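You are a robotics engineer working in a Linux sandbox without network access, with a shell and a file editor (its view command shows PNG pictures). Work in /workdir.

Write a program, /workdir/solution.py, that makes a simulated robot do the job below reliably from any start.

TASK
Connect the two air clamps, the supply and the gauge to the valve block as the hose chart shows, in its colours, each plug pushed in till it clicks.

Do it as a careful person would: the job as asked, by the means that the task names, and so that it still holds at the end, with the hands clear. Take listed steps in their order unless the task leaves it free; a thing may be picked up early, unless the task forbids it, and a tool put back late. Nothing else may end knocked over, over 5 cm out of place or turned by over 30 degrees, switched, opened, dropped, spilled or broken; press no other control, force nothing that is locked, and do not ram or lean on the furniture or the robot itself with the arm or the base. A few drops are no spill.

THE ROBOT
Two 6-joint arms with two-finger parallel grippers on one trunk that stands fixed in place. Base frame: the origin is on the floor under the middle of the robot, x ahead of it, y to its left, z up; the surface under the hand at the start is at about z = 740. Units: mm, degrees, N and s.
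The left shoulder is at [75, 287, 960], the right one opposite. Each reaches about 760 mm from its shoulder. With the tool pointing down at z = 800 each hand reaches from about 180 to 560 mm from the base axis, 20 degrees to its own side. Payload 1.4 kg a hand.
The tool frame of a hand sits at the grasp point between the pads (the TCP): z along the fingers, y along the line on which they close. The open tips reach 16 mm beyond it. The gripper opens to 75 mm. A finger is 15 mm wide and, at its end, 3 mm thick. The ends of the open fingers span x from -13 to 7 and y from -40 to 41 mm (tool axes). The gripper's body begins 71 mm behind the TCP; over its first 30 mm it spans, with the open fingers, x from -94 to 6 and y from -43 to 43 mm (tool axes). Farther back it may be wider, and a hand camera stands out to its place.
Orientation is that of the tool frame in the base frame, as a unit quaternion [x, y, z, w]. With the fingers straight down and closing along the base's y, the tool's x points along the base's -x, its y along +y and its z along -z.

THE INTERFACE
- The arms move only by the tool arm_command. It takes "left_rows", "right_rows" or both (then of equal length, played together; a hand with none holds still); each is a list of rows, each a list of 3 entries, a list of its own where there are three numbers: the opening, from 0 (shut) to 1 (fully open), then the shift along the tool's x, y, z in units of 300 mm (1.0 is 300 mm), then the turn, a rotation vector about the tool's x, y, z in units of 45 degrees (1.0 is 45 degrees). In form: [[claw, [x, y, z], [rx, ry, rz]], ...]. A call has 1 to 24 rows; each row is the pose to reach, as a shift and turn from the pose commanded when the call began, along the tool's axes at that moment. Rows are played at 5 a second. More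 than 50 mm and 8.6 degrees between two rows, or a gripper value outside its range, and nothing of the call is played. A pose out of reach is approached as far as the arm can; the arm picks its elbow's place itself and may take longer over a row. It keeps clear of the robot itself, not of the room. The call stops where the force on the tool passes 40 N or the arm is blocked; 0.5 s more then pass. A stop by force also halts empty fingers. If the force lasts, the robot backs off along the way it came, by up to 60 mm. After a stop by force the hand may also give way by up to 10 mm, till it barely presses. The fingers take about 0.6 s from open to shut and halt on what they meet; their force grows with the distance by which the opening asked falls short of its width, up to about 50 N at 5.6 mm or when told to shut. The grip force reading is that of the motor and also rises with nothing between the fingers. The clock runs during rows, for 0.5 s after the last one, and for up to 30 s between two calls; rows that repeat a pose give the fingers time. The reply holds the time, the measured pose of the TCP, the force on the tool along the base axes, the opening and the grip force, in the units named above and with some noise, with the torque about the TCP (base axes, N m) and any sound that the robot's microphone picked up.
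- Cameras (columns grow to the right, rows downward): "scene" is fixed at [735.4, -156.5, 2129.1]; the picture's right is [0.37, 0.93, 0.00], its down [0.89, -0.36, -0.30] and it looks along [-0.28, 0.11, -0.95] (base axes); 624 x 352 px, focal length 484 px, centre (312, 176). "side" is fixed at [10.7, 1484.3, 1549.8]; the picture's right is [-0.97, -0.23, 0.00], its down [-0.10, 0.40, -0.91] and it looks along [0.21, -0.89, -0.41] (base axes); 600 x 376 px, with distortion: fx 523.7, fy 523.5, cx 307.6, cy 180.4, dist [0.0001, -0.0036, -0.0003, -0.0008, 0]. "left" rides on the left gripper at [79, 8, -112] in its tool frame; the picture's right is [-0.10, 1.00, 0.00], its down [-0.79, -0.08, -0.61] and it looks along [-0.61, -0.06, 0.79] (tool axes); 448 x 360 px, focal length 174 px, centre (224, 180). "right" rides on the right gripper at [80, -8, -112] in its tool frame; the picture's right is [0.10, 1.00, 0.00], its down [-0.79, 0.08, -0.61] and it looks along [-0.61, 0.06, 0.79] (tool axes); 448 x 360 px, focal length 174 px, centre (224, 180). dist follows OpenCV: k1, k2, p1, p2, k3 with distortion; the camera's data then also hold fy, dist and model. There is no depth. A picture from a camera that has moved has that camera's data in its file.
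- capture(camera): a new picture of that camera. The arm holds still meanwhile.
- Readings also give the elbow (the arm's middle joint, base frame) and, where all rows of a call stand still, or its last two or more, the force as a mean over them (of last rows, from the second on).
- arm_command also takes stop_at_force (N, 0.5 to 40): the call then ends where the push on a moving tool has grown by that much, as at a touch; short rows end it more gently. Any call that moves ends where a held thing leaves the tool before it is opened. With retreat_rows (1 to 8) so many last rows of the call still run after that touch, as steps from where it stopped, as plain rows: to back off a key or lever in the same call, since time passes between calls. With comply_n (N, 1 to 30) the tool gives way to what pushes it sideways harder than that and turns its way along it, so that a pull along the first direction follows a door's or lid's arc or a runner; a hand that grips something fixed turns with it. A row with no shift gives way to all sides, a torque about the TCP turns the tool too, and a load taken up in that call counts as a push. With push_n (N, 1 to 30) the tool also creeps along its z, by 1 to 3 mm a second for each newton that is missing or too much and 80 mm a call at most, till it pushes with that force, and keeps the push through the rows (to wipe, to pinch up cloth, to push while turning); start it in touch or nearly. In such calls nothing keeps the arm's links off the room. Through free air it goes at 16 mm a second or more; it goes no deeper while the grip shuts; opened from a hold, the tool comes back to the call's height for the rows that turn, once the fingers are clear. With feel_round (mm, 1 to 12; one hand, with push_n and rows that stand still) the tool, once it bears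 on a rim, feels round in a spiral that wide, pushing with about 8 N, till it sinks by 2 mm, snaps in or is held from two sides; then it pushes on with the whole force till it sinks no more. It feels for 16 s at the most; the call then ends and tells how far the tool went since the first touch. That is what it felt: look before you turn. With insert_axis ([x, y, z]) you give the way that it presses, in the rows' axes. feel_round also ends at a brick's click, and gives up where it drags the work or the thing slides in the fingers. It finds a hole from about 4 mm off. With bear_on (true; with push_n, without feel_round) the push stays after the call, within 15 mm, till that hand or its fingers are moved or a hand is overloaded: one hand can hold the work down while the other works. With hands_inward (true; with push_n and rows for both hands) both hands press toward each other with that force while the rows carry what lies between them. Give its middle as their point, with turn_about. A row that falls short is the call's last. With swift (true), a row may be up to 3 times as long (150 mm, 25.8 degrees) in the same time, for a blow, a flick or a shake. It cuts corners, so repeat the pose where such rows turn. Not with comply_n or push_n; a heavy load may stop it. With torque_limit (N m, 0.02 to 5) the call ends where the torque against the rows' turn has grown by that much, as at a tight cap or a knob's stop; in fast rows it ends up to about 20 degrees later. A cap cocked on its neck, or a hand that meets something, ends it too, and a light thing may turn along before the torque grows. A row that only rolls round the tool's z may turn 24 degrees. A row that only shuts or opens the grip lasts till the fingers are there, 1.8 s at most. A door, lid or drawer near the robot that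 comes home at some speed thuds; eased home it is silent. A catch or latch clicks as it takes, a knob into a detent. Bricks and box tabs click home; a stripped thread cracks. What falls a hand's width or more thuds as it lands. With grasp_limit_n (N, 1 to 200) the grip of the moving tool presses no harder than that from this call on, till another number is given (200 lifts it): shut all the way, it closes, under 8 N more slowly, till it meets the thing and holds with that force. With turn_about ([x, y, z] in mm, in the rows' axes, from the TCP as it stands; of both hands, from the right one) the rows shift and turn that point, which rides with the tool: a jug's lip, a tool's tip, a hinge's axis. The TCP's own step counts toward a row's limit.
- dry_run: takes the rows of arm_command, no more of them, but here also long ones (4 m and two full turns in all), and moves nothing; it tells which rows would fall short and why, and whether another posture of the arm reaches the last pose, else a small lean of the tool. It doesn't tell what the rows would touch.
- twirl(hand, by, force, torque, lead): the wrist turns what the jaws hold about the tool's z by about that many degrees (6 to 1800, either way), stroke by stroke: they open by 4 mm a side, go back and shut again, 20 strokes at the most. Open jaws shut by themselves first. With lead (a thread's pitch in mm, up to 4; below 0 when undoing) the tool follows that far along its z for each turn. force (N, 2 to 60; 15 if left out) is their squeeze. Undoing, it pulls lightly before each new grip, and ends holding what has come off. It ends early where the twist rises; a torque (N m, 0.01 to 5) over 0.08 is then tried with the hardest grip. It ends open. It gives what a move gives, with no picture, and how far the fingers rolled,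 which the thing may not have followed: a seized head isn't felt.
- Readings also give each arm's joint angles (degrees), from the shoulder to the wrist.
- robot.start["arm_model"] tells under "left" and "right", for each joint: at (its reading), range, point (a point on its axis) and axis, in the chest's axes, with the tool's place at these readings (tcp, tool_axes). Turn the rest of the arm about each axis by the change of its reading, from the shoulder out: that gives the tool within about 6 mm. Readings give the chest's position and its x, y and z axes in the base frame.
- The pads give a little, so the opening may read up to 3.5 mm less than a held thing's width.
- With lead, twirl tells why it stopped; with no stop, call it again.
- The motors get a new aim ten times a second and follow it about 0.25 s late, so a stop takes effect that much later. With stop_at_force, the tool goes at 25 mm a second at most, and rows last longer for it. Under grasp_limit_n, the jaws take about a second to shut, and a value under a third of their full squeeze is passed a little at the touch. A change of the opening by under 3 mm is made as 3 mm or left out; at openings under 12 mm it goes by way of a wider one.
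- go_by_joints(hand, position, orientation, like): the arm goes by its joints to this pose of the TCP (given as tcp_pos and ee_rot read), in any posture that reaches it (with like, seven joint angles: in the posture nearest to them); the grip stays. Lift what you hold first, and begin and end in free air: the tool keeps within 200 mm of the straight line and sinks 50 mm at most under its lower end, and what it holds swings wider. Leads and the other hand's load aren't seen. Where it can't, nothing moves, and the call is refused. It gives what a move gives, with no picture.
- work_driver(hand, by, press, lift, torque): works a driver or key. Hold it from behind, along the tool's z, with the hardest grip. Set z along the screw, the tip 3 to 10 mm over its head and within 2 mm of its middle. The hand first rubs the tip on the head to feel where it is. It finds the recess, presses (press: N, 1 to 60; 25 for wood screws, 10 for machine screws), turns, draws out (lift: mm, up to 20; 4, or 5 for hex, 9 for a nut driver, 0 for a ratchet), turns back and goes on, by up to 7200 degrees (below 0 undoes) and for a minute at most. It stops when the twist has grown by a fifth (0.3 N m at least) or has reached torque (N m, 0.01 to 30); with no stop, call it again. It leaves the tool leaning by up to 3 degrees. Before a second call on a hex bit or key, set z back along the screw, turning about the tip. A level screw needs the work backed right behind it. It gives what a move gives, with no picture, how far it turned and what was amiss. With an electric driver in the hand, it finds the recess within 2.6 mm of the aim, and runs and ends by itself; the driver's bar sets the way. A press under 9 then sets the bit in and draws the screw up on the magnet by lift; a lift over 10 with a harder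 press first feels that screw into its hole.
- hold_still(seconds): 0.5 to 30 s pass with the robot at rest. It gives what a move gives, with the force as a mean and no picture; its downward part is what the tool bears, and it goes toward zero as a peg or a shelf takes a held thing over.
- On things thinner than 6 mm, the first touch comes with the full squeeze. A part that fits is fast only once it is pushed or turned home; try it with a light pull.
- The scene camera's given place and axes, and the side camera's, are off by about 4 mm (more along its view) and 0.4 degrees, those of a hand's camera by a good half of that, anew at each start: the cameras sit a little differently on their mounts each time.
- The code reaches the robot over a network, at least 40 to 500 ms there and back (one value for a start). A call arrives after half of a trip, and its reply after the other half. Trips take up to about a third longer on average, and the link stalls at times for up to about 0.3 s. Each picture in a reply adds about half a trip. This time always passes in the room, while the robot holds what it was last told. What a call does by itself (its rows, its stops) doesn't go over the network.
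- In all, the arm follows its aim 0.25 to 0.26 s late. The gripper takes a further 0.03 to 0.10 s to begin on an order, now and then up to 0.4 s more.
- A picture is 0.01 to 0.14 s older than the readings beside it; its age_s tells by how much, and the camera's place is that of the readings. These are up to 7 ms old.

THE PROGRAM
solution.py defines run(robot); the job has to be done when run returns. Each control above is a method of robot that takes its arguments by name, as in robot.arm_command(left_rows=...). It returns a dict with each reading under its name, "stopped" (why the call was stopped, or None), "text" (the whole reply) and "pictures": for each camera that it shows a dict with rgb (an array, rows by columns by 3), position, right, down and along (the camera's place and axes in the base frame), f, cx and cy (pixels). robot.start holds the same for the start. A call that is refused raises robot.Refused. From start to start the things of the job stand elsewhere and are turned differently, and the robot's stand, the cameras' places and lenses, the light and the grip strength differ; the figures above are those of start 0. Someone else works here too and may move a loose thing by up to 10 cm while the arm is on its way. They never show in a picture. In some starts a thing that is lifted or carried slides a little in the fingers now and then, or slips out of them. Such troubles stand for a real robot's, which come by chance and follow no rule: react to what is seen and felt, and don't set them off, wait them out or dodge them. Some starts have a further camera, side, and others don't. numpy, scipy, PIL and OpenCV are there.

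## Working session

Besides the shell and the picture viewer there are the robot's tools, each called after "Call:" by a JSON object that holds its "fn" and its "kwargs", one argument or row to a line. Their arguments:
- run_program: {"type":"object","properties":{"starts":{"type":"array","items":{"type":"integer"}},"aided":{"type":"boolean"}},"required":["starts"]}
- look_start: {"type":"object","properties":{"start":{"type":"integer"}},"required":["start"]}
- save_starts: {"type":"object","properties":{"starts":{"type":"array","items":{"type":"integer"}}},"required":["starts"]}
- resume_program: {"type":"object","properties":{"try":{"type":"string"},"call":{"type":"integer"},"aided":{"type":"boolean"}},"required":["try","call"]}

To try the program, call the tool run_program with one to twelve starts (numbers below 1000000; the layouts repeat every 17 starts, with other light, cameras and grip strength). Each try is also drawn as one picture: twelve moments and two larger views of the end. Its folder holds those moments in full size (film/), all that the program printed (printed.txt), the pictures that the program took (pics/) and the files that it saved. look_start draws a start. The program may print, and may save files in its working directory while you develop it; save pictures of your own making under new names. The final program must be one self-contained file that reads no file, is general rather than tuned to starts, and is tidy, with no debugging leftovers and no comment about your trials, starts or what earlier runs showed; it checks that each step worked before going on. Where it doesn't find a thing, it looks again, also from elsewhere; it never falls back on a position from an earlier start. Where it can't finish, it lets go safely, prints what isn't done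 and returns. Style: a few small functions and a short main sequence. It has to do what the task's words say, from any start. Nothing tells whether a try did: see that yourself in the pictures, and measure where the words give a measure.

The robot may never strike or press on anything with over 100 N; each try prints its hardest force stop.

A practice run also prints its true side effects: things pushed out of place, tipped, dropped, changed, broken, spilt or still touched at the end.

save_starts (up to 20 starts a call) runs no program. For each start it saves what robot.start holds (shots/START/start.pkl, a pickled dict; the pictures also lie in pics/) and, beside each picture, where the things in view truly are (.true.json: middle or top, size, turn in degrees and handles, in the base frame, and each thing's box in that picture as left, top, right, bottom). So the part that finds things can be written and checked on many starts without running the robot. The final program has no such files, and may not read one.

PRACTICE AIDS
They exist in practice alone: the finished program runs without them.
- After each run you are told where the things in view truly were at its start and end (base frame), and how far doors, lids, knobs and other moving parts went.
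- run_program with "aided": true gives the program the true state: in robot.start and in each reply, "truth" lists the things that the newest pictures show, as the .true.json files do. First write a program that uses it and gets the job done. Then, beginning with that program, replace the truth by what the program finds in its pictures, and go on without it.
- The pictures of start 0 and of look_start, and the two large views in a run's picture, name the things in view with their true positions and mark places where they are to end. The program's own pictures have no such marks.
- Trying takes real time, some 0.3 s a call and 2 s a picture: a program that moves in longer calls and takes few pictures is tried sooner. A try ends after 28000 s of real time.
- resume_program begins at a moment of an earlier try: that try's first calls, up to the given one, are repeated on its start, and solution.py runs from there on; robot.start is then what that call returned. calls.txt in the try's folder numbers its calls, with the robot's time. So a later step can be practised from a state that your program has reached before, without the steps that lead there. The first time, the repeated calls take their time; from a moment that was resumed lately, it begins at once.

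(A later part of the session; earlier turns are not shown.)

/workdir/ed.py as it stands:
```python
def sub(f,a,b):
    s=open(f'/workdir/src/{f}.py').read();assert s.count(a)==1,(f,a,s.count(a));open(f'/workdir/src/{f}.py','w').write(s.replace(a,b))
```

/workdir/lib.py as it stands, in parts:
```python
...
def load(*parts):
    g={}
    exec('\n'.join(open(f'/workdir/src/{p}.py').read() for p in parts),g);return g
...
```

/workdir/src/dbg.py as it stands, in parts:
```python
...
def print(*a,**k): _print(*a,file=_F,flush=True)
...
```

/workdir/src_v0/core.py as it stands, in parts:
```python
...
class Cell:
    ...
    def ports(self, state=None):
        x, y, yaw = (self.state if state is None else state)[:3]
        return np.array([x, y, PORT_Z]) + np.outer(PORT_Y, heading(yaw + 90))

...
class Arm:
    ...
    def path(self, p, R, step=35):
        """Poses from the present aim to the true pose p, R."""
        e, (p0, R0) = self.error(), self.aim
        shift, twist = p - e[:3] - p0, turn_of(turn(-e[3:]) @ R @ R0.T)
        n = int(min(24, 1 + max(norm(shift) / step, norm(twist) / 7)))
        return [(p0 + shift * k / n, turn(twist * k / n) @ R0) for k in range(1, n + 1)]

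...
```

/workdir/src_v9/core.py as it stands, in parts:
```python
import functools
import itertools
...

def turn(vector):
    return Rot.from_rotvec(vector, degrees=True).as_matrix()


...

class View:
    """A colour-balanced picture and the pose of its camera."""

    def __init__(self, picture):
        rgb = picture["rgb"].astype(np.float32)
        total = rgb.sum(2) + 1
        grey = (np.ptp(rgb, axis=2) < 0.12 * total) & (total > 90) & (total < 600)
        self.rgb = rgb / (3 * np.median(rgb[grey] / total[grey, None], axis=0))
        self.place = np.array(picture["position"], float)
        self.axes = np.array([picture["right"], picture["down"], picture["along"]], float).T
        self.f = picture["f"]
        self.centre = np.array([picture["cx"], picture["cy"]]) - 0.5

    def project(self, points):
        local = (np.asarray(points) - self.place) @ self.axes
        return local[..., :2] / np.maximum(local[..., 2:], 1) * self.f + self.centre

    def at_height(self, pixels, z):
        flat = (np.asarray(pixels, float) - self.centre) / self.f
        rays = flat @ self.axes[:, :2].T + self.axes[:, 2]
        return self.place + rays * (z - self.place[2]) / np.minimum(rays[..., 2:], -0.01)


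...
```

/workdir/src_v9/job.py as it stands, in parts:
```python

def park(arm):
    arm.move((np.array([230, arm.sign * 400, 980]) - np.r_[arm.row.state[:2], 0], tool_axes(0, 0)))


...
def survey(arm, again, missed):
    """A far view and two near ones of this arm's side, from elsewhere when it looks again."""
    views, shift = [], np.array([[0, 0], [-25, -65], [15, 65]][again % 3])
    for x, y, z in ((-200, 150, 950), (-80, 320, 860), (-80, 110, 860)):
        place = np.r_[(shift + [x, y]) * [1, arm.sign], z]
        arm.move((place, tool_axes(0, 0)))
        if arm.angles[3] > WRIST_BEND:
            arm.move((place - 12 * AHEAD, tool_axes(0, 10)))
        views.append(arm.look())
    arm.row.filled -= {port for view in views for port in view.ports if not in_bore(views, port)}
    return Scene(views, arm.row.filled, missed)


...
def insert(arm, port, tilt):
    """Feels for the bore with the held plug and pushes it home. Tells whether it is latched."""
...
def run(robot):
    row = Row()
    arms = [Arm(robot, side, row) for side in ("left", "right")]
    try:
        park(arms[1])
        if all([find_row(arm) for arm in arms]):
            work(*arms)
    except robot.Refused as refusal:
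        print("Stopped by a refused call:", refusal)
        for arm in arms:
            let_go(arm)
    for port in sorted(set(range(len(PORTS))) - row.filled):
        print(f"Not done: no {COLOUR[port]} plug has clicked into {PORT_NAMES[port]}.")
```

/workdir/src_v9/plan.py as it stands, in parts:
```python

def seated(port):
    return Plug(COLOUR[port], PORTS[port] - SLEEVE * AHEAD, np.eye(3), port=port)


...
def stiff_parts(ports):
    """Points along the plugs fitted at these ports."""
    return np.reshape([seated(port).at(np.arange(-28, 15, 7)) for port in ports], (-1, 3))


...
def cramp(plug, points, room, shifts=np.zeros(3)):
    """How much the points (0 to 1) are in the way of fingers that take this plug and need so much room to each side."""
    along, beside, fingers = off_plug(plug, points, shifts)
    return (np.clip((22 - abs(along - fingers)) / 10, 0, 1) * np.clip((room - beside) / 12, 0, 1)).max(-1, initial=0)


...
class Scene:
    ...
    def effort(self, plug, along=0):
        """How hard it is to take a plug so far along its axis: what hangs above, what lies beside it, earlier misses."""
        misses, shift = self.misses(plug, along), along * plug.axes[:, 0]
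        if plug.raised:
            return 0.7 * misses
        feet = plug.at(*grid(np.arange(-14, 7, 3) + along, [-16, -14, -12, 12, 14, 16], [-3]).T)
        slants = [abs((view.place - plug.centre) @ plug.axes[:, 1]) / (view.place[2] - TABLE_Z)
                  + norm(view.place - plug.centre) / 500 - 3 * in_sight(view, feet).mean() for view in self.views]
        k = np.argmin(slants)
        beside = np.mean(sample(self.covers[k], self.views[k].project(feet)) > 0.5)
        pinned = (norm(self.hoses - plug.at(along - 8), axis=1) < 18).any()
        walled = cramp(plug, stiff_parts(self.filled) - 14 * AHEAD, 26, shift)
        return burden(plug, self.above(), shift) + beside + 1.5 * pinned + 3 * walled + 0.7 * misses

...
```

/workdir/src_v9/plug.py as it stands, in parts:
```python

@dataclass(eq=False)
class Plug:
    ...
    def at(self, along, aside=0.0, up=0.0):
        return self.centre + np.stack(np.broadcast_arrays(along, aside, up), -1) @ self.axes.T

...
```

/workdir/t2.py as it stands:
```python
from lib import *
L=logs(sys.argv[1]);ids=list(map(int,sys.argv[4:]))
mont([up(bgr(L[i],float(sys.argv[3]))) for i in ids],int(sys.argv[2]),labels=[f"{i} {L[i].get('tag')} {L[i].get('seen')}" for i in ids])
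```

```bash
cd /workdir && cp -r src src_v9 && for s in 51 52 53 54 55 56 57 58 59 60 61 62; do echo "== $s"; python3 sm.py 058_start$s x | grep -vE "^\[[0-9]+\] [LR] p[0-9]+ t[0-9]+ C [a-z]+ \[[^]]*\] y-?[0-9]+ (d[0-9]+ )?s[0-9.]+ -> [0-9]+ (tilt 38 )?(pick\+ h h )?OK$" | sed -E 's/<laid[^>]*>/laid/; s/t\([^)]*\) //g; s/ s[01]\.[0-9]+//; s/ p[0-9]+ t[0-9]+//' | grep -vE "^\[[0-9]+\] [LR] $|^$" | cut -c1-190; done
```

```text
== 51
[25] R S white [-49 -229] y-11 to [-110 -253] 0 pick+ laid 
[52] R S red [-34 4] y-10 to [-80 -20] 0 pick+ laid 
[77] R C red [-67 -85] y8 -> 10 13N:11.2 35N:15.4 *35N:23.3 OK
[157] L C blue [-58 259] y44 -> 1 13N:0.3 -1N:-30.4 <holds 1 False> h OK
[224] L C red [-99 23] y-41 -> 4 a(-5,-3) OK
[255] L S yellow [-118 384] y103 d13 to [-80 312] 0 SLIP pick+ laid THUD 
[320] L C yellow [-126 307] y52 -> 0 pick+ h h0 NOlaid 
[382] R S blue [-160 -80] y35 to [-110 16] 28 pick+ laid 
[407] R C red [-65 -38] y43 -> 6 13N:13.1 35N:21.0 *35N:21.2 OK
[441] R C blue [-79 -153] y-1 -> 9 13N:12.3 35N:14.7 *35N:27.0 OK
[477] R C blue [-111 2] y52 -> 7 OK
[506] R C white [-103 -249] y1 -> 8 13N:11.5 35N:16.4 *35N:21.4 OK
FILLED [0, 1, 2, 3, 4, 5, 6, 7, 8, 9, 10, 11] cpu 92 wall 22:01:53
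== 52
[25] R S blue [-67 -230] y-5 to [-110 -326] -34 pick+ laid 
[90] L S red [-159 24] y78 to [-80 -42] 45 pick+ laid 
[132] L S yellow [-122 204] y7 to [-110 246] 0 pick+ laid 
[163] L C blue [-50 76] y-3 -> 5 13N:9.3 35N:15.4 *35N:23.5 OK
[232] L C red [-102 120] y2 -> 2 13N:12.1 35N:16.7 *35N:17.5 OK
[268] L C red [-103 13] y-47 -> 4 a(-5,-3) OK
[393] R S white [-61 -199] y-9 to [-80 -97] 43 pick+ laid 
[480] R C white [-65 -185] y-13 -> 11 a(5,9) OK
[512] R C white [-139 -58] y74 d13 -> 8 a(-25,6) OK
FILLED [0, 1, 2, 3, 4, 5, 6, 7, 8, 9, 10, 11] cpu 87 wall 21:59:53
== 53
[25] R S blue [-140 -159] y31 to [-80 -93] 20 pick+ laid 
[53] R S blue [-66 -249] y-4 to [-110 -279] -36 pick+ laid 
[154] L C blue [-83 260] y47 -> 1 pick+ h h 13N:0.6 -1N:-29.0 <holds 1 False> h h OK
[228] L C red [-121 -100] y-64 -> 4 pick+ h0 NOlaid 
[442] R C white [-72 -318] y14 -> 8 13N:1.1 -1N:-32.0 <holds 1 False> h OK
FILLED [0, 1, 2, 3, 4, 5, 6, 7, 8, 9, 10, 11] cpu 84 wall 22:01:13
== 54
[37] R S red [-94 -40] y-12 to [-80 -94] 0 pick+ laid 
[70] R S red [-75 -91] y-12 to [-80 -145] 0 pick+ laid 
[104] R S red [-70 -140] y-19 to [-80 -266] 0 pick+ laid 
[125] R S white [-124 -206] y-1 to [-80 -140] 30 pick-20+ laid 
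[207] L S red [-118 94] y42 to [-80 118] 0 pick+ laid 
[234] L S red [-29 -16] y17 to [-80 -46] -27 pick+ laid 
[351] L C red [-86 -57] y-56 -> 4 pick+ h h OK
[384] L C yellow [-112 309] y-7 -> 3 F40 OK
[480] R S white [-82 -158] y15 to [-80 -134] 43 pick+ laid 
[513] R S blue [-176 -142] y31 to [-80 -94] 3 opick-20FAIL 
[551] R S blue [-185 -126] y33 to [-80 -102] 0 pick+ laid 
[589] R C blue [-86 -99] y-0 -> 7 13N:11.6 35N:17.4 *35N:28.0 OK
[626] R C blue [-90 -213] y-30 -> 9 a(5,12) OK
[655] R C white [-85 -151] y8 -> 8 pick+ h h 13N:8.3 35N:14.9 35N:19.0 *37N:23.5 OK
[699] R C white [-114 -307] y-53 -> 11 13N:8.7 35N:15.3 *35N:11.1 OK
FILLED [0, 1, 2, 3, 4, 5, 6, 7, 8, 9, 10, 11] cpu 136 wall 22:06:49
== 55
[25] R S white [-31 -245] y-19 to [-80 -269] 0 pick+ laid 
[90] R o
[98] L S red [-96 34] y-17 to [-80 94] 35 pick+ laid o
[129] L C blue [-119 183] y-13 -> 5 tilt 38 OKo
[163] L C blue [-100 211] y46 -> 1 OKo
[193] L C red [-83 79] y7 -> 2 OKo
[225] L C red [-129 -90] y-73 -> 4 OKo
[256] L C yellow [-68 332] y-36 -> 3 13N:1.5 -1N:-29.3 <holds 1 False> h OKo
[296] L C yellow [-84 273] y36 -> 0 OKo
[332] R C red [-56 57] y60 RAISED785 -> 6 pick+ h h 13N:16.4 35N:18.2 35N:13.9 *37N:17.2 OK
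[375] R C blue [-140 -156] y-12 -> 7 a(15,6) OK
[495] R o
FILLED [0, 1, 2, 3, 4, 5, 6, 7, 8, 9, 10, 11] cpu 75 wall 22:02:10
== 56
[37] R S red [-72 -118] y-11 to [-80 -226] 0 pick+ laid 
[59] R S blue [-111 -182] y-16 to [-80 -158] 3 pick+ laid 
[89] R C red [-76 -221] y-15 -> 10 13N:11.0 35N:14.8 *35N:22.3 OK
[132] L S red [-52 12] y3 to [-110 -24] -14 pick+ laid 
[159] L C blue [-66 161] y-20 -> 1 13N:8.4 35N:12.0 *35N:16.8 OK
[195] L C blue [-116 55] y-48 -> 5 13N:10.2 35N:14.0 *35N:27.2 OK
[289] L C yellow [-71 299] y27 -> 3 13N:2.0 -1N:-29.7 <holds 1 False> h 13N:5.7 -1N:-25.4 <holds 1 False> h 13N:1.7 -1N:-28.9 <holds 1 False> h OK
[382] R C red [-73 -57] y37 -> 6 pickFAIL 
[400] R C red [-68 -56] y39 -> 6 13N:11.0 35N:15.2 *35N:28.7 OK
[433] R C blue [-86 -160] y-6 -> 7 pickFAIL 
[453] R C blue [-83 -163] y-10 -> 7 OK
[514] R C white [-38 -355] y22 -> 8 13N:14.3 35N:19.3 *35N:22.9 OK
FILLED [0, 1, 2, 3, 4, 5, 6, 7, 8, 9, 10, 11] cpu 99 wall 22:02:59
== 57
o
[26] R o
[34] R S blue [-56 -223] y15 to [-110 -313] -28 pick+ laid 
[61] R C red [-89 -99] y-10 -> 10 13N:6.8 35N:11.4 *35N:15.3 OKo
[105] L S red [-82 52] y13 to [-80 94] 22 pick+ laid 
[132] L C blue [-53 177] y-4 -> 5 13N:10.6 35N:16.6 *35N:23.9 OK
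[169] L C blue [-80 205] y40 -> 1 13N:10.1 35N:13.6 *35N:24.6 OK
[203] L C red [-77 82] y22 -> 2 13N:10.3 35N:13.4 35N:20.5 37N:23.3 -12N:-15.2 <holds 12 False> h h OK
[260] L C red [-92 -53] y-51 -> 4 13N:10.2 35N:13.4 *35N:22.4 OK
[293] L C yellow [-30 338] y-1 -> 3 13N:9.6 35N:12.0 *35N:24.1 OK
[328] L C yellow [-104 297] y47 -> 0 13N:7.4 35N:14.7 35N:17.8 37N:17.5 -12N:-17.5 <holds 12 False> h h 13N:15.8 35N:21.6 *35N:26.6 OK
[397] R o
[414] R C red [-61 57] y62 d-11 RAISED783 -> 6 tilt 38 pick+ h h o13N:7.6 o-1N:16.2 <holds 1 False> h0 NOlaid 
[453] R C red [-76 -38] y45 -> 6 tilt 38 13N:0.3 35N:7.3 *35N:28.1 OKo
[490] R C blue [-68 -148] y3 -> 7 13N:9.5 35N:15.3 *35N:21.7 OKo
[526] R C blue [-101 -291] y-53 -> 9 OKo
[557] R C white [-60 -293] y-60 -> 8 OKo
[592] R C white [-166 -308] y-68 -> 11 pick+ h h OKo
FILLED [0, 1, 2, 3, 4, 5, 6, 7, 8, 9, 10, 11] cpu 95 wall 22:06:49
== 58
o
[26] R S blue [-90 -238] y32 to [-80 -310] -22 pick+ laid o
[55] R S blue [-134 -148] y28 to [-80 -172] 8 pick+ laid 
[84] R o
[91] R C red [-67 -117] y10 -> 10 13N:7.5 35N:13.0 *35N:16.1 OKo
[135] L S red [-53 39] y13 to [-110 -3] -12 pick+ laid 
[196] L S red [-118 22] y-49 to [-110 -2] -3 pick+ laid 
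[221] L C blue [-87 77] y-35 -> 5 13N:8.4 35N:14.3 *35N:21.5 OK
[256] L C red [-48 103] y-15 -> 2 pick+ h h0 NOlaid 
[285] L C red [-77 194] y31 -> 2 pick+ h h 13N:9.5 35N:14.2 *35N:22.1 OK
[324] L C red [-79 46] y-33 -> 4 a(5,9) pick+ h0 NOlaid 
[348] L C red [-64 62] y-26 -> 4 13N:8.5 35N:12.4 *35N:22.2 OK
[382] L C yellow [-31 353] y31 -> 3 tilt 38 13N:10.1 35N:12.5 *35N:22.2 OK
[419] L C yellow [-106 301] y50 -> 0 13N:11.1 35N:14.8 *35N:22.5 OK
[454] L o
[462] R C red [-97 -58] y46 -> 6 tilt 38 OKo
[493] R C blue [-84 -173] y8 -> 7 tilt 38 pick+ h h h h 13N:7.5 35N:12.0 *35N:23.9 OKo
[539] R C blue [-86 -242] y-38 -> 9 a(-10,-15) 13N:6.9 35N:15.2 *35N:14.8 OKo
[575] R C white [-40 -357] y-7 -> 8 pick+ h h h OKo
[612] R C white [-107 -282] y-46 -> 11 13N:5.6 35N:14.9 *35N:15.8 OKo
FILLED [0, 1, 2, 3, 4, 5, 6, 7, 8, 9, 10, 11] cpu 100 wall 22:07:32
== 59
[25] R S blue [-90 -267] y1 to [-80 -321] -20 pick+ laid 
[182] L C red [-75 33] y-31 -> 4 a(0,21) 13N:2.6 -1N:-29.0 <holds 1 False> h h OK
[253] L C yellow [-83 294] y41 -> 0 13N:10.1 35N:15.9 *35N:18.1 OK
[354] R C blue [-88 -260] y-45 -> 9 a(-5,-3) OK
[382] R C white [-141 -314] y-3 -> 8 13N:10.0 35N:13.7 *35N:19.9 OK
FILLED [0, 1, 2, 3, 4, 5, 6, 7, 8, 9, 10, 11] cpu 66 wall 21:56:54
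== 60
[67] L S red [-56 5] y8 to [-110 -49] -23 pick+ laid o
[129] L C blue [-162 234] y70 -> 1 13N:10.0 35N:17.1 *35N:18.2 OKo
[164] L C red [-76 102] y2 -> 2 13N:11.5 35N:16.1 *35N:18.7 OKo
[201] L C red [-104 -55] y-49 -> 4 pick+ h0 NOlaid o
[228] L S red [-118 76] y75 d12 to [-80 -38] 47 
[309] L C red [-94 25] y-45 -> 4 a(5,39) pick+ h h h 13N:2.9 35N:11.7 NOo
[360] L <LODGED 4 [-6.2 0.4 -0.7] 1.0> C red [-20 66] y-5 RAISED785 -> 4 pick+ *o
[385] L C yellow [-157 302] y-26 -> 3 13N:8.7 35N:13.6 *35N:27.5 OK
[421] L C yellow [-116 297] y51 -> 0 13N:12.1 35N:19.9 *35N:13.6 OKo
[463] R C red [-98 -41] y47 -> 6 13N:11.5 35N:16.2 *35N:25.9 OK
[496] R S blue [-103 -178] y-34 to [-110 -304] -36 pick+ laid 
[521] R C blue [8 -165] y-16 -> 7 pickFAIL 
[541] R C blue [8 -164] y-16 -> 7 pickFAIL 
[562] R C blue [8 -165] y-16 -> 7 pickFAIL 
[583] R C blue [-105 -303] y-50 -> 9 13N:11.3 35N:15.6 *35N:14.8 OK
[649] R C white [-33 -291] y8 -> 8 13N:10.9 35N:19.3 *35N:10.2 OK
[685] R C white [-87 -295] y-42 -> 11 OK
[715] R o
FILLED [0, 1, 2, 3, 4, 5, 6, 7, 8, 9, 10, 11] cpu 96 wall 22:05:51
== 61
[25] R S blue [-44 -255] y8 to [-80 -357] -44 pick+ laid 
[92] L C blue [-77 211] y-31 -> 5 13N:2.8 -1N:-25.5 <holds 1 False> h OK
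[133] L S yellow [-115 115] y-46 to [-110 259] 24 pick+ laid 
[158] L S yellow [-110 241] y6 to [-80 283] 36 pick+ laid 
[211] L C red [-54 4] y25 -> 2 13N:9.8 35N:16.5 *35N:19.0 OK
[249] L C red [-91 -59] y-58 -> 4 pick+ h h OK
[316] L C yellow [-130 141] y-59 -> 3 a(0,-3) OK
FILLED [0, 1, 2, 3, 4, 5, 6, 7, 8, 9, 10, 11] cpu 82 wall 21:59:58
== 62
[26] R S red [-41 25] y-3 to [-80 -59] 0 pick+ laid o
[60] R C red [-83 -123] y10 -> 10 OKo
[101] L S red [-90 70] y19 to [-80 94] 30 pick+ laid 
[129] L S red [-82 80] y23 to [-80 104] 34 pick+ laid 
[286] L C yellow [-51 324] y-21 -> 3 13N:10.0 35N:15.0 *35N:21.6 OK
[351] L o
[359] R C red [-82 50] y68 RAISED785 -> 6 tilt 38 pick+ h h o13N:4.9 -1N:-19.1 <holds 1 False> h h NOlaid o
[402] R C red [-75 -27] y46 -> 6 tilt 38 OKo
[432] R C blue [-115 -162] y-1 -> 7 OKo
[465] R C blue [-107 -254] y-48 -> 9 a(0,-3) OKo
[495] R C white [-99 -352] y29 -> 8 OKo
[528] R C white [-97 -293] y-44 -> 11 OKo
FILLED [0, 1, 2, 3, 4, 5, 6, 7, 8, 9, 10, 11] cpu 87 wall 22:00:40
```

View /workdir/runs/058_start60/film.png

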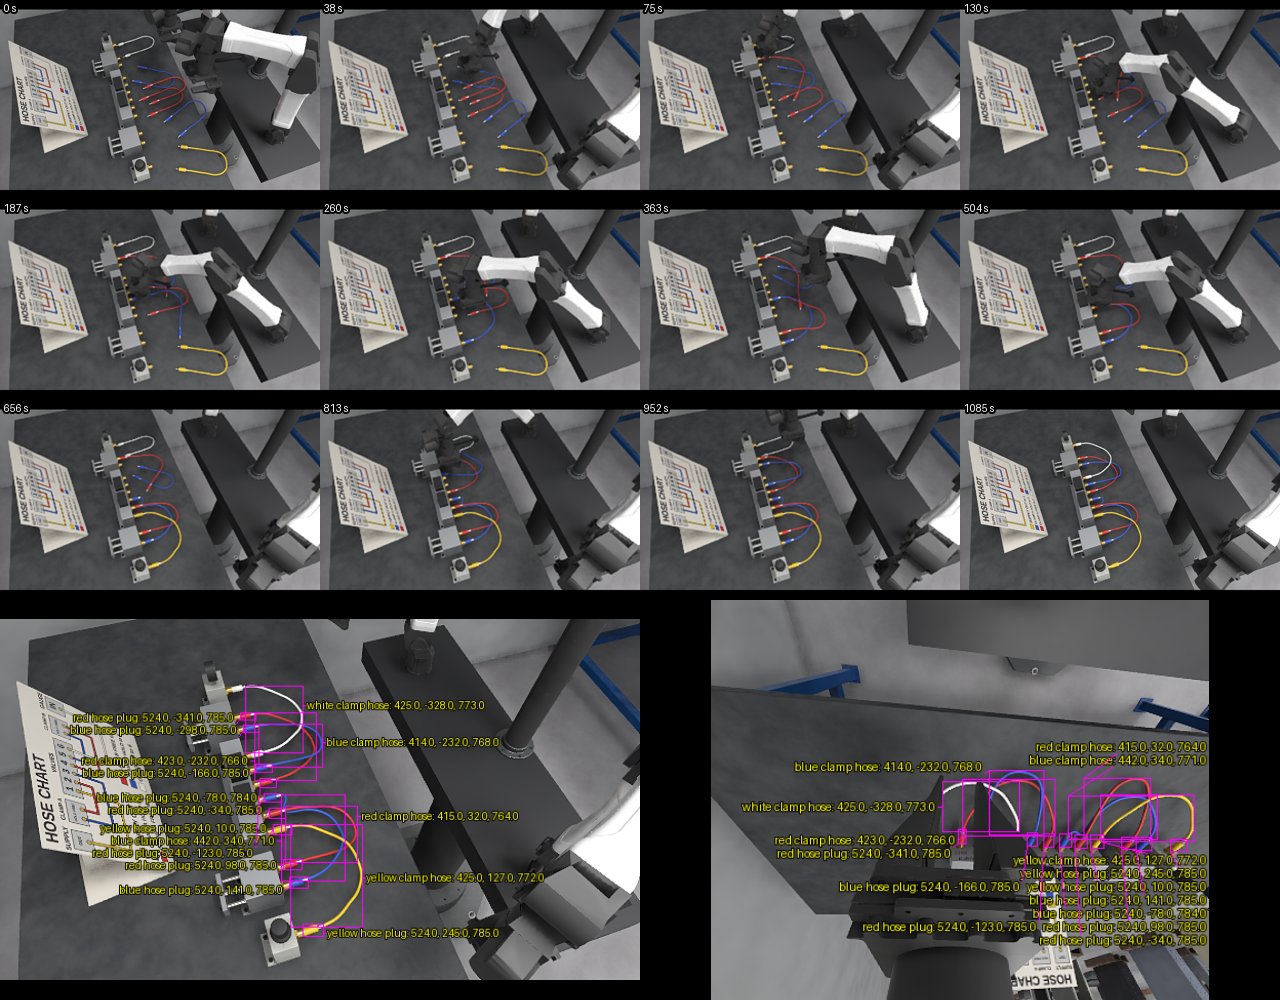

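```bash
cd /workdir && grep -c "heard:.*pop" runs/05[348]_*/dbg.txt runs/053_*/printed.txt 2>/dev/null | grep -v ":0"; echo ---; grep -h "!" runs/058_*/dbg.txt | sed -E 's/^\[[0-9]+\] +//; s/[0-9]+(\.[0-9]+)?/N/g' | sort | uniq -c | sort -rn | cut -c1-200; echo; grep -n "pop" -B6 -A3 runs/054_*/dbg.txt | cut -c1-170 | head -60
```

```text
---
     72 ! ['heard: snap', 'row N (left hand): the arm was blocked']
     71 ! ['heard: snap', 'row N (right hand): the arm was blocked']
     29 ! ['row N (left hand): the arm was blocked']
     23 ! ['row N (right hand): the arm was blocked']
     22 ! ['right hand out of reach, approached as far as the arm can: row N (row N: joint N at its end (N is at the shoulder); short by N ']
     15 ! ['left hand out of reach, approached as far as the arm can: row N (row N: joint N at its end (N is at the shoulder); short by N m']
      6 ! ['right hand out of reach, approached as far as the arm can: row N (row N: joint N at its end (N is at the shoulder); short by N m']
      2 ! ['right hand out of reach, approached as far as the arm can: row N (row N: the arm is stretched; short by N mm and N degrees)']
      2 ! ['left hand out of reach, approached as far as the arm can: row N (row N: joint N at its end (N is at the shoulder); short by N mm']
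      1 ! ['row N (right hand): the arm was blocked (hand on something outside)']
      1 ! ['row N (left hand): the held thing left the tool']
      1 ! ['row N (left hand): the force on the tool passed its limit at N N (the readings are from after the stop)']
      1 ! ['heard: thud']
      1 ! ['heard: snap', 'row N (right hand): the arm was blocked (hand on something outside)']
      1 ! ["right hand out of reach, approached as far as the arm can: row N (row N: the arm would meet the robot's body; short by N mm and"]
      1 ! ["right hand out of reach, approached as far as the arm can: row N (row N: the arm can't take that pose from this posture; short by "]
```

```bash
cd /workdir && sed -n '/^\[203\]/,/^\[260\]/p' runs/058_start57/dbg.txt | grep -v "links\|^        " | cut -c1-150; sed -n '/^\[201\]/,/^\[309\]/p' runs/058_start60/dbg.txt | grep -v "links\|wob" | cut -c1-150
```

```text
[203] SURVEY left pic 37 [1, 5, 10] t320
[208] CONNECT red [-77  82] y22 d0 s0.97 -> 2 tilt 30
[210]    wob 19 [-1.8  1.7 -0.2] F [ 0.5  0.4  0.1]
[211]    again red [-76  83] y22 d3 s0.97 pic 40
[212]    wob 4 [-3.7 -1.6  4.0] F [-2.1  0.9  1.7]
[213]    wob 9 [-1.4 -0.3  0.7] F [-1.0 -0.6  1.1]
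[214]    wob 11 [-3.2 -0.3  1.4] F [-0.6 -0.8  0.6]
[216]   pick (0, 30.0) True [-92.0  77.8 759.2] [-0.1  0.5 21.5] w13.4 t340
[217]   carry [-77.0 201.0 792.3] 792 err [-11.1  -4.6  -5.8] w 13.4
[218]    wob 19 [-1.1 -1.6 -2.6] F [ 0.6  0.1 -1.0]
[220]   held [ 19.4   0.9 -10.5] [ 0.0 -0.5  1.4] w 13.4 ports [0, 2, 3, 4, 6, 7] pic 41
[223]    touch [ 2.9  1.3 -2.0] [-0.5 -1.6  0.0] prev [ 0.4 -1.3  0.7] [ 1.5  1.1  0.6]
[224]    push 13 [10.3 -0.0  3.9] [-0.2 -1.3 -0.1]
[225]    ! ['row 12 (left hand): the arm was blocked']
[225]    push 35 [13.4 -0.7  8.6] [-0.2 -1.6 -0.3]
[228]    wob 19 [ 3.3  0.3 -0.8] F [-0.6 -0.5 -0.9]
[230]    ! ['row 12 (left hand): the arm was blocked']
[230]    push 35 [20.5  0.2 -0.7] [-0.2 -1.4 -0.1]
[233]    wob 19 [ 5.2  0.7  0.4] F [ 0.1 -0.1 -0.9]
[235]    ! ['row 12 (left hand): the arm was blocked']
[235]    push 37 [23.3 -0.4  2.7] [-0.2 -2.2 -0.3]
[238]    wob 19 [ 2.0 -0.1 -2.3] F [-1.4  0.6  0.1]
[240]    push -12 [-15.2  -0.1 -13.1] [ 0.0  1.1  0.1]
[240]    holds 12 False
[241]    wob 19 [-0.5  0.6  5.3] F [-0.3 -0.5 -0.6]
[243]   held [23.2  0.5 -7.8] [ 0.0 -6.5  0.4] w 13.7 ports [0, 2, 3, 4, 6, 7] pic 42
[244]    wob 19 [ 1.0 -0.2  2.4] F [-0.4 -0.9 -1.2]
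[246]   held [21.6  0.6 -7.3] [ 0.0 -7.3  0.7] w 13.7 ports [0, 2, 3, 4, 6, 7] pic 43
[249]    touch [ 7.6 -0.4  0.6] [-0.0  3.4 -0.7] prev [ 0.4  1.2 -0.2] [-0.0 -0.2 -0.1]
[250]    touch [ 9.8  0.0 -2.7] [ 0.2  4.1 -0.7] prev [-0.0 -0.2 -0.1] [-1.4 -0.4 -0.7]
[251]    push 13 [16.2  0.9 -2.1] [ 0.4  6.0 -0.1]
[252]    ! ['heard: snap', 'row 12 (left hand): the arm was blocked']
[252]    push 35 [ 24.4   1.9   1.6] [ 0.6  5.0 -0.1]
[252]  insert 2 True
[260] SURVEY left pic 44 [1, 2, 5, 10] t427
[201] SURVEY left pic 36 [1, 2, 5, 10] t321
        yellow [-115  389] y-24 d3 s0.94 -> 0 e0.00 c2.68
        yellow [-157  302] y-25 d1 s0.87 -> 3 e0.00 c0.00
        red [-131   17] y66 d10 s0.80 -> 6 e0.05 c0.05
        red [-104  -55] y-49 d2 s0.82 -> 4 e0.45 c0.45
        blue [ -50 -105] y-32 d1 s0.83 -> 7 e0.00 c1.10
[204] CONNECT red [-104  -55] y-49 d2 s0.82 -> 4 tilt 30
[207]    again red [-105  -55] y-49 d2 s0.82 pic 39
[212]    aside [ 0  0  0] lean [ -1.9   2.2 -13.6]
[214]   pick (0, 30.0) True [-111.4  -48.6  764.3] [ -0.9  -1.4 -49.7] w13.4 t346
[215]   carry [-77.0  69.0 792.3] 834 err [ 1.7 -9.5 14.4] w 13.4
[218]   held None w 13.4 ports [4, 6, 7, 8, 9] pic 40
[218]  insert 4 False
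[219]   carry [-93.5  68.6 755.5] 782 err [ 6.3 -0.5  9.1] w 13.4
[219]   laid red [-80  66] y-11 d-0 s0.82
[226]    ! ['left hand out of reach, approached as far as the arm can: row 5 (row 5: joint 4 at its end (1 is at the shoulder); short by 37.0 m']
[228] SURVEY left pic 41 [1, 2, 5, 10] t368
        yellow [-115  390] y-23 d2 s0.91 -> 0 e0.00 c2.69
        yellow [-157  303] y-24 d3 s0.94 -> 3 e0.00 c0.00
        red [-118   76] y75 d12 s0.73 -> 6 e1.12 c1.12
        red [-90  24] y-42 d-1 s0.45 -> 4 e1.40 c1.40
        blue [ -61 -121] y-48 d3 s0.71 -> 7 e0.00 c1.76
[236] SHIFT red [-118   76] y75 d12 s0.73 to [-80 -38] 47
[302] SURVEY left pic 44 [1, 2, 5, 10] t386
        yellow [-116  389] y-25 d0 s0.92 -> 0 e0.00 c2.68
        yellow [-158  302] y-26 d0 s0.95 -> 3 e0.00 c0.00
        red [-120   71] y77 d13 s0.78 -> 6 e1.91 c1.91
        blue [ -61 -123] y-49 d2 s0.82 -> 7 e0.00 c1.93
[309] SURVEY left pic 47 [1, 2, 5, 10] t396
```

```bash
cd /workdir && sed -n '/^\[496\]/,/^\[583\]/p' runs/058_start60/dbg.txt | grep -v "links" | cut -c1-150 | head -70; sed -n '/^\[382\]/,/^\[400\]/p' runs/058_start56/dbg.txt | grep -v "links\|^      " | cut -c1-150;  sed -n '/^\[433\]/,/^\[453\]/p' runs/058_start56/dbg.txt | grep -v "links\|^      " | cut -c1-150
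```

```text
[496] SURVEY right pic 76 [0, 1, 2, 3, 4, 5, 6, 10] t721
        blue [-147  153] y-114 d44 s0.28 -> None e2.74 
        blue [ -57 -122] y-45 d0 s0.93 -> 7 e0.00 c1.59
        blue [-103 -178] y-34 d0 s0.95 -> 9 e0.11 c1.27
        white [ -46 -285] y10 d0 s0.90 -> 8 e0.00 c0.00
        white [ -27 -379] y11 d-0 s0.91 -> 11 e0.00 c2.41
[501] SHIFT blue [-103 -178] y-34 d0 s0.95 to [-110 -304] -36
[506]    wob 19 [ 2.2 -2.2  4.4] F [-1.4 -0.2 -0.4]
[507]    again blue [-103 -179] y-34 d2 s0.95 pic 79
[508]    wob 4 [ 0.6  0.9  7.1] F [ 0.4  1.1  1.0]
[509]    wob 9 [-2.2 -0.3 -1.1] F [-1.0  0.2 -0.3]
[510]    wob 11 [-1.3  0.4  0.5] F [-0.2  0.8  0.7]
[512]   pick (0, 30.0) True [-115.2 -170.6  758.4] [ -0.3   0.2 -33.8] w13.4 t741
[513]   carry [-121.1 -296.3  755.5] 832 err [ 2.2  6.2  7.4] w 13.4
[513]   laid blue [-110 -304] y-36 d-0 s0.95
[521] SURVEY right pic 80 [0, 1, 2, 3, 4, 5, 6, 10] t754
        blue [   8 -165] y-16 d0 s0.84 -> 7 e0.00 c0.00
        white [ -43 -291] y13 d1 s0.88 -> 8 e0.00 c0.00
        blue [-105 -303] y-50 d-5 s0.88 -> 9 e0.19 c2.06
        white [ -28 -381] y10 d1 s0.91 -> 11 e0.00 c2.50
[526] CONNECT blue [   8 -165] y-16 d0 s0.84 -> 7 tilt 30
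[528]    wob 19 [-1.0  0.7  0.0] F [-0.5  0.9 -0.4]
[529]    again blue [   8 -165] y-16 d1 s0.84 pic 83
[529]    out [-65  21   0]
[530]    wob 4 [-4.5 -1.1  2.6] F [-2.2 -0.5  0.7]
[531]    wob 9 [ 1.7 -0.4  0.9] F [ 1.1 -0.5  0.4]
[532]    wob 11 [-2.3  0.2 13.5] F [-5.9 -0.3  6.6]
[533]    wob 9 [-3.7 -0.0 25.0] F [-16.4   1.0  15.4]
[533]    aside [ 0  0  0] lean [  1.6  -0.1 -13.5]
[533]   pick (0, 30.0) False [  -7.3 -161.3  769.0] [ -0.9   0.0 -16.4] w25.8 t773
[541] SURVEY right pic 84 [0, 1, 2, 3, 4, 5, 6, 10] t782
        white [  18  124] y51 d27 s0.37 -> None e5.37 
        blue [   8 -164] y-16 d1 s0.78 -> 7 e0.70 c0.70
        white [ -44 -288] y14 d-0 s0.91 -> 8 e0.00 c0.00
        blue [-107 -303] y-50 d-4 s0.97 -> 9 e0.29 c2.14
        white [ -28 -380] y11 d0 s0.91 -> 11 e0.00 c2.45
[546] CONNECT blue [   8 -164] y-16 d1 s0.78 -> 7 tilt 30
[548]    wob 19 [-0.1 -0.2 -2.2] F [ 0.2  0.1 -0.8]
[549]    again blue [   8 -165] y-16 d1 s0.78 pic 87
[549]    out [-65  21   0]
[550]    wob 4 [-3.3 -0.5  5.4] F [-2.6  0.0  0.8]
[551]    wob 9 [ 2.2 -0.1  4.3] F [ 0.5  0.7  1.2]
[552]    wob 9 [ 0.9  0.3  3.0] F [-1.8  0.2  0.5]
[553]    wob 11 [-1.6  0.4 11.3] F [-8.4 -0.3  4.9]
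[554]    wob 9 [-4.4  0.3 19.8] F [-10.2   1.5  11.0]
[554]    aside [ 0  0  0] lean [  0.5  -0.2 -11.3]
[554]   pick (0, 30.0) False [  -9.1 -161.0  765.9] [ -0.7   0.2 -16.1] w25.8 t804
[562] SURVEY right pic 88 [0, 1, 2, 3, 4, 5, 6, 10] t813
        blue [   8 -165] y-16 d-1 s0.84 -> 7 e1.40 c1.40
        white [ -43 -287] y14 d-1 s0.88 -> 8 e0.00 c0.00
        blue [-105 -301] y-50 d-4 s0.96 -> 9 e0.17 c2.03
        white [ -28 -379] y11 d0 s0.92 -> 11 e0.00 c2.44
[567] CONNECT blue [   8 -165] y-16 d-1 s0.84 -> 7 tilt 30
[569]    wob 19 [ 1.4  0.2  1.3] F [ 0.5  0.2 -0.6]
[570]    again blue [   8 -165] y-16 d1 s0.84 pic 91
[570]    out [-65  21   0]
[571]    wob 4 [-6.5  0.3  4.8] F [-3.3 -0.5  1.2]
[572]    wob 9 [-0.8  0.6  2.8] F [-1.0  0.1  0.1]
[573]    wob 11 [-3.0 -0.2 12.2] F [-5.0  0.6  4.4]
[574]    wob 9 [-5.0 -2.3 21.7] F [-13.3   1.7  12.7]
[575]    wob 9 [-6.9 -4.8 30.0] F [-17.3   2.4  16.5]
[575]    aside [ 0  0  0] lean [  4.1   1.4 -21.7]
[575]   pick (0, 30.0) False [  -8.3 -164.5  765.8] [ -3.1  -0.1 -17.0] w26.6 t834
[583] SURVEY right pic 92 [0, 1, 2, 3, 4, 5, 6, 10] t844
[382] SURVEY right pic 70 [0, 1, 2, 3, 4, 5, 10] t661
[385] CONNECT red [-73 -57] y37 d2 s0.87 -> 6 tilt 30
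[387]    wob 19 [ 3.2 -4.5 -4.3] F [ 1.2  2.0  0.3]
[388]    again red [-73 -57] y38 d2 s0.87 pic 73
[389]    wob 4 [-3.0 -2.1  5.5] F [-2.4 -1.4  1.4]
[390]    wob 9 [ 1.1  0.1  3.5] F [ 0.5 -0.4  0.5]
[391]    wob 11 [-1.6 -1.2  2.7] F [-1.5 -0.3  1.4]
[392]   pick (0, 30.0) False [-82.4 -65.8 764.8] [-0.1 -0.5 37.9] w7.9 t681
[400] SURVEY right pic 74 [0, 1, 2, 3, 4, 5, 10] t692
[433] SURVEY right pic 79 [0, 1, 2, 3, 4, 5, 6, 10] t755
[438] CONNECT blue [ -86 -160] y-6 d1 s0.90 -> 7 tilt 30
[440]    wob 19 [ 2.8 -4.0 -0.6] F [ 0.4  0.4 -0.4]
[441]    again blue [ -86 -159] y-6 d2 s0.90 pic 82
[442]    wob 4 [-2.6 -2.1  5.6] F [-1.8 -0.6  1.8]
[443]    wob 9 [-0.5 -0.7  0.4] F [-1.5 -0.2  0.4]
[444]    wob 11 [-2.7 -1.3  1.7] F [ 0.0  0.7  0.6]
[445]   pick (0, 30.0) False [ -97.2 -157.0  766.0] [ 0.6 -1.0 -6.2] w1.9 t774
[453] SURVEY right pic 83 [0, 1, 2, 3, 4, 5, 6, 10] t784
```

```bash
cd /workdir && python3 t2.py 058_start60 2 1.8 82 83; python3 - <<'EOF'
import json,glob
f=sorted(glob.glob('/workdir/shots/9/pics/*scene*.true.json')+glob.glob('/workdir/shots/9/*/*scene*.true.json'))
print(f[:1])
for t in json.load(open(f[0])) if f else []:
    print({k:t[k] for k in t if k!='box'})
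EOF
```

```text
['/workdir/shots/9/pics/000_scene.true.json']Traceback (most recent call last):
  File "<stdin>", line 5, in <module>
TypeError: string indices must be integers, not 'str'
```

View /workdir/v.png

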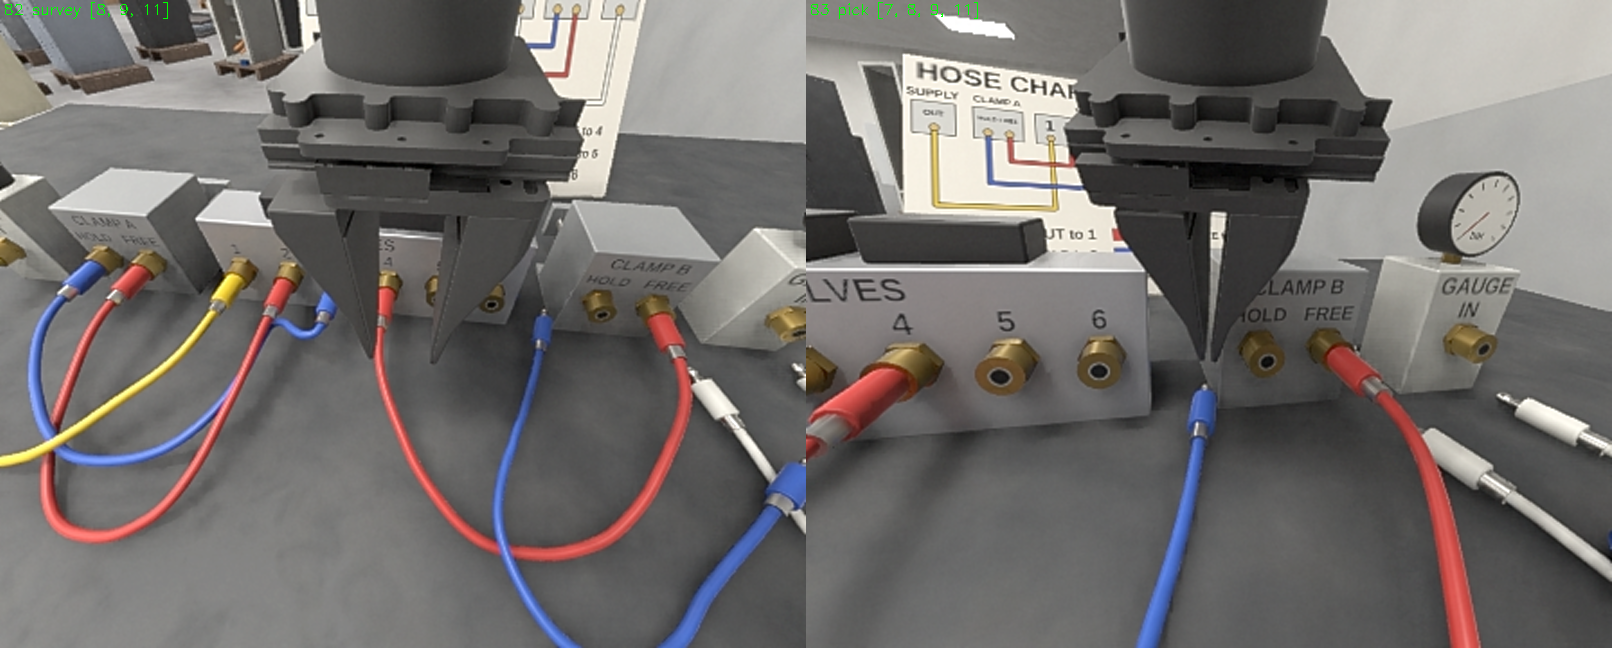

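```bash
cd /workdir && cat > t26.py <<'EOF'
import glob,re,numpy as np
rows=[]
for f in sorted(glob.glob('runs/05[3-9]_*/dbg.txt')+glob.glob('runs/06*_*/dbg.txt')+glob.glob('runs/053_*/printed.txt')):
    if '056_start34' in f: continue
    cur=None
    for l in open(f):
        if m:=re.search(r'(CONNECT|SHIFT) (\w+) \[\s*(-?\d+)\s+(-?\d+)\] y(-?\d+)',l): cur=[int(m[3]),int(m[4]),int(m[5]),'RAISED' in l]
        elif cur and (m:=re.search(r'pick \((-?\d+), ([\d.]+)\) (\w+)',l)):
            x,y,yaw,raised=cur;al=int(m[1]);cur=None
            px=x+(al-8)*np.cos(np.radians(yaw))
            if not raised and px>-38: rows.append((px,f'px{px:.0f} al{al} t{m[2]} ({x},{y},{yaw}) {m[3][0]} {f.split("/")[1][1:].replace("_start","/")}'))
out=[r[1] for r in sorted(rows)]
for i in range(0,len(out),3): print(' | '.join(out[i:i+3]))
EOF
python3 t26.py
```

```text
px-38 al0 t30.0 (-30,338,-1) T 58/57 | px-38 al0 t30.0 (-30,338,-3) T 56/40 | px-38 al0 t30.0 (-30,340,-3) T 53/6
px-38 al0 t38.0 (-31,352,30) T 56/41 | px-38 al-42 t38.0 (12,-7,4) F 54/24 | px-38 al0 t38.0 (-31,353,31) T 58/58
px-37 al0 t30.0 (-30,-212,-21) F 56/35 | px-37 al0 t30.0 (-30,202,27) T 58/61 | px-37 al0 t30.0 (-29,339,-1) T 54/23
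px-37 al0 t30.0 (-29,62,7) T 53/16 | px-37 al0 t30.0 (-29,-16,17) T 58/54 | px-36 al0 t30.0 (-28,163,-7) T 58/59
px-36 al0 t30.0 (-28,165,-7) T 56/42 | px-36 al0 t30.0 (-29,221,34) T 56/47 | px-35 al0 t30.0 (-27,-28,5) T 56/37
px-35 al0 t30.0 (-27,166,-7) T 54/25 | px-35 al0 t30.0 (-27,-212,-18) F 56/35 | px-34 al-42 t30.0 (16,361,-1) F 56/45
px-34 al-42 t30.0 (16,361,-1) F 56/45 | px-34 al0 t30.0 (-26,18,9) T 54/32 | px-34 al0 t30.0 (-26,18,9) T 56/49
px-30 al0 t30.0 (-22,-147,-15) T 58/60 | px-29 al0 t30.0 (-21,265,19) F 56/38 | px-27 al-20 t38.0 (1,338,0) F 56/45
px-27 al0 t30.0 (-19,-223,-9) F 54/32 | px-27 al0 t30.0 (-19,-272,-17) T 56/35 | px-24 al0 t30.0 (-16,248,10) F 53/0
px-23 al0 t30.0 (-16,-227,-25) F 56/35 | px-22 al0 t30.0 (-15,-219,-21) F 56/35 | px-19 al0 t30.0 (-12,-221,-22) F 56/35
px-14 al0 t30.0 (-7,-23,29) F 56/35 | px-13 al-20 t38.0 (15,362,-1) F 56/45 | px-12 al-20 t45 (16,361,-1) F 56/45
px-11 al-20 t45 (17,360,-1) F 56/45 | px-10 al-20 t45 (18,14,-2) F 54/24 | px-6 al0 t30.0 (2,-40,-5) F 54/24
px-5 al0 t45 (3,338,2) F 56/45 | px-3 al0 t30.0 (5,-65,10) F 54/24 | px-2 al0 t30.0 (6,-50,11) F 54/24
px-2 al0 t30.0 (6,-50,12) F 54/24 | px0 al0 t30.0 (8,-164,-16) F 58/60 | px0 al0 t30.0 (8,-165,-16) F 58/60
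px0 al0 t30.0 (8,-165,-16) F 58/60 | px5 al0 t30.0 (13,85,-4) F 53/16
```

```bash
cd /workdir && cat > /tmp/e4.py <<'EOF'
import sys; sys.path.insert(0,'/workdir')
from ed import sub
sub('plan','''        walled = cramp(plug, stiff_parts(self.filled) - 14 * AHEAD, 26, shift)
''','''        walled = np.clip((plug.at(along - 8)[0] + 30) / 8, cramp(plug, stiff_parts(self.filled) - 14 * AHEAD, 26, shift), 1)
''')
s=open('/workdir/src/core.py').read()
a=s.index('import functools');b=s.index('def turn(vector)')
head='''"""Connects both air clamps, the supply and the gauge to the valve block, as the hose chart shows.

The hand cameras find the row of ports, the plugs and the hoses. Plug by plug, an arm surveys its side, clears the way,
takes the plug, lines it up by sight, feels for the bore and pushes till it clicks. The next survey checks the result.
Places are in mm in the row's frame: the origin lies under the middle of the ports' mouths and x points into them.
"""
import functools
import itertools
import re
from dataclasses import dataclass, replace

import cv2
import numpy as np
from scipy import ndimage as ndi
from scipy.optimize import least_squares
from scipy.spatial.transform import Rotation as Rot

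# The ports from left to right, and the hose chart: a colour and two ports for each hose.
TABLE_Z, PORT_Z = 740.0, 785.3
PORT_Y = np.array([346, 242, 198, 110, 66, 22, -22, -66, -110, -198, -242, -346.0])
PORTS = np.array([[0, y, PORT_Z] for y in PORT_Y])
PORT_NAMES = ["SUPPLY OUT", "A HOLD", "A FREE", *(f"valve {k}" for k in range(1, 7)), "B HOLD", "B FREE", "GAUGE IN"]
CHART = [("red", 2, 4), ("blue", 1, 5), ("yellow", 0, 3), ("red", 6, 10), ("blue", 7, 9), ("white", 8, 11)]
COLOUR = {port: colour for colour, *ports in CHART for port in ports}
OTHER_END = {port: sum(ports) - port for _, *ports in CHART for port in ports}
SPAN = np.array([PORT_Y[OTHER_END[port]] - y for port, y in enumerate(PORT_Y)])

# The order of the ports. One red end goes first, which parts the red hoses; a wide loop goes before the one within it.
STAGES = [{10}, {1, 5}, {2, 4}, {0, 3}, {6}, {7, 9}, {8, 11}]
STAGE = {port: k for k, ports in enumerate(STAGES) for port in ports}
ROUNDS, STEPS = 3, 16

# A plug's lengths from the middle of its sleeve, its radii, and the hose.
NOSE, SLEEVE, FERRULE, SLEEVE_R, FERRULE_R = 28.0, 14.0, 24.0, 7.5, 4.75
HOSE_R, HOSE_LENGTH = 3.0, 375.0
REST_Z = TABLE_Z + SLEEVE_R

# The hand: its forward lean, the wrist's limit, the fingers' gaps, and the way from a held sleeve to the TCP.
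TILT, WRIST_BEND = 30.0, 79.0
OPEN_GAP, LIGHT_GAP, SHUT_GAP = 26.0, 14.0, 2.0
GRIP = np.array([-14, 0, 10.0])

AHEAD, LEFT, UP = np.eye(3)
norm = np.linalg.norm


'''
open('/workdir/src/core.py','w').write(head+s[b:])
sub('core','class View:','# Seeing the ports and moving the arms\n\nclass View:')
sub('plug','@dataclass(eq=False)','# Seeing the plugs and the hoses\n\n@dataclass(eq=False)')
sub('plan','def seated(port):','# Choosing what to do next\n\ndef seated(port):')
sub('job','def park(arm):','# Doing the job\n\ndef park(arm):')
sub('job','''    except robot.Refused as refusal:
        print("Stopped by a refused call:", refusal)
''','''    except (robot.Refused, ValueError) as trouble:
        print("Stopped:", trouble)
''')
sub('job','''    """A far view and two near ones of this arm's side, from elsewhere when it looks again."""''',
'''    """A far view and two near ones of this arm's side, from elsewhere when it looks again.

    A port whose bore shows with no plug in it counts as empty again.
    """''')
EOF
python3 /tmp/e4.py && ./mk.sh core plug plan job && awk '{ if (length($0)>120) print FILENAME": "FNR": "length($0) }' src/core.py src/plug.py src/plan.py src/job.py | wc -l; python3 -m pyflakes solution.py 2>&1 | head; wc -l solution.py; awk 'length($0)>120 {print FNR": "length($0)": "$0}' solution.py
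```

```text
19
python3.13: No module named pyflakes
1177 solution.py
232: 129:         return {f"{self.side}_rows": [[self.gap / 75, list(R.T @ (q - p) / 300), list(turn_of(R.T @ S) / 45)] for q, S in poses]}
235: 123:         return not re.search(r"row \d+:", self.robot.dry_run(**self.rows([self.as_read(*pose) for pose in poses]))["text"])
301: 122:         """Brings a point of the tool to a near goal by the three big joints, allowing for their friction and backlash."""
307: 126:         offsets = self.FRICTION * (sides - self.sides) + idle + np.outer([0.25, 0.5, 0.75, 1, 1], steps * (steps * sides > 0))
313: 126:         """Joint offsets that swing to and fro to loosen the friction (1 is wide, 0 narrow) and hardly move the tool aside."""
322: 124:         self.strain(path, R, self.dither(len(path), np.interp(np.arange(len(path)) // 2, [0, (len(path) - 3) / 2], swings)))
325: 122:         """Settles at a pose. Later moves count from where the tool has come to rest, which makes up for the arm's sag."""
506: 122:     near = [other for other in find_plugs(view, plug.colour, spots, plug.dip) if other.axes[:, 0] @ plug.axes[:, 0] > 0.9]
508: 121:     fits = [fit_plug([view], guess, sigma, (5, 3, 2, 1.5, 1.5), grounded=not plug.raised) for guess in near[:1] + [plug]]
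592: 124:             others = [other for other in views if other is not view and in_sight(other, guess.at([-25, 0, 14], 0, 4)).all()]
594: 123:             plug = fit_plug([view, *others], guess, sigma, (6, 4, 3, 2, 1.5)[not guess.raised:], grounded=not guess.raised)
681: 123:     """The points' places along and beside a plug that is shifted so, and where its slanting fingers pass their heights."""
736: 121:         """How hard it is to take a plug so far along its axis: what hangs above, what lies beside it, earlier misses."""
746: 124:         walled = np.clip((plug.at(along - 8)[0] + 30) / 8, cramp(plug, stiff_parts(self.filled) - 14 * AHEAD, 26, shift), 1)
769: 121:         """The shift that takes fingers and plug from under the raised hoses and the ports, best towards its own port."""
807: 121:     """Looks for the row of ports, then at it from several sides to learn the arm's errors. Tells whether it found it."""
861: 121:     """The tool's tilts for pushing a plug into a port, the best first. A steeper one spares a stretched arm some way."""
1011: 121:     way, forces = np.outer(np.interp(rows, [5, 10], [0, 30]), AHEAD), np.interp(rows, [0, 3, 5, 8], [0, force, force, 0])
1018: 122:     """Pushes a plug that is in its bore until it clicks, with a fresh grip for each push. Tells whether it is latched."""
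```

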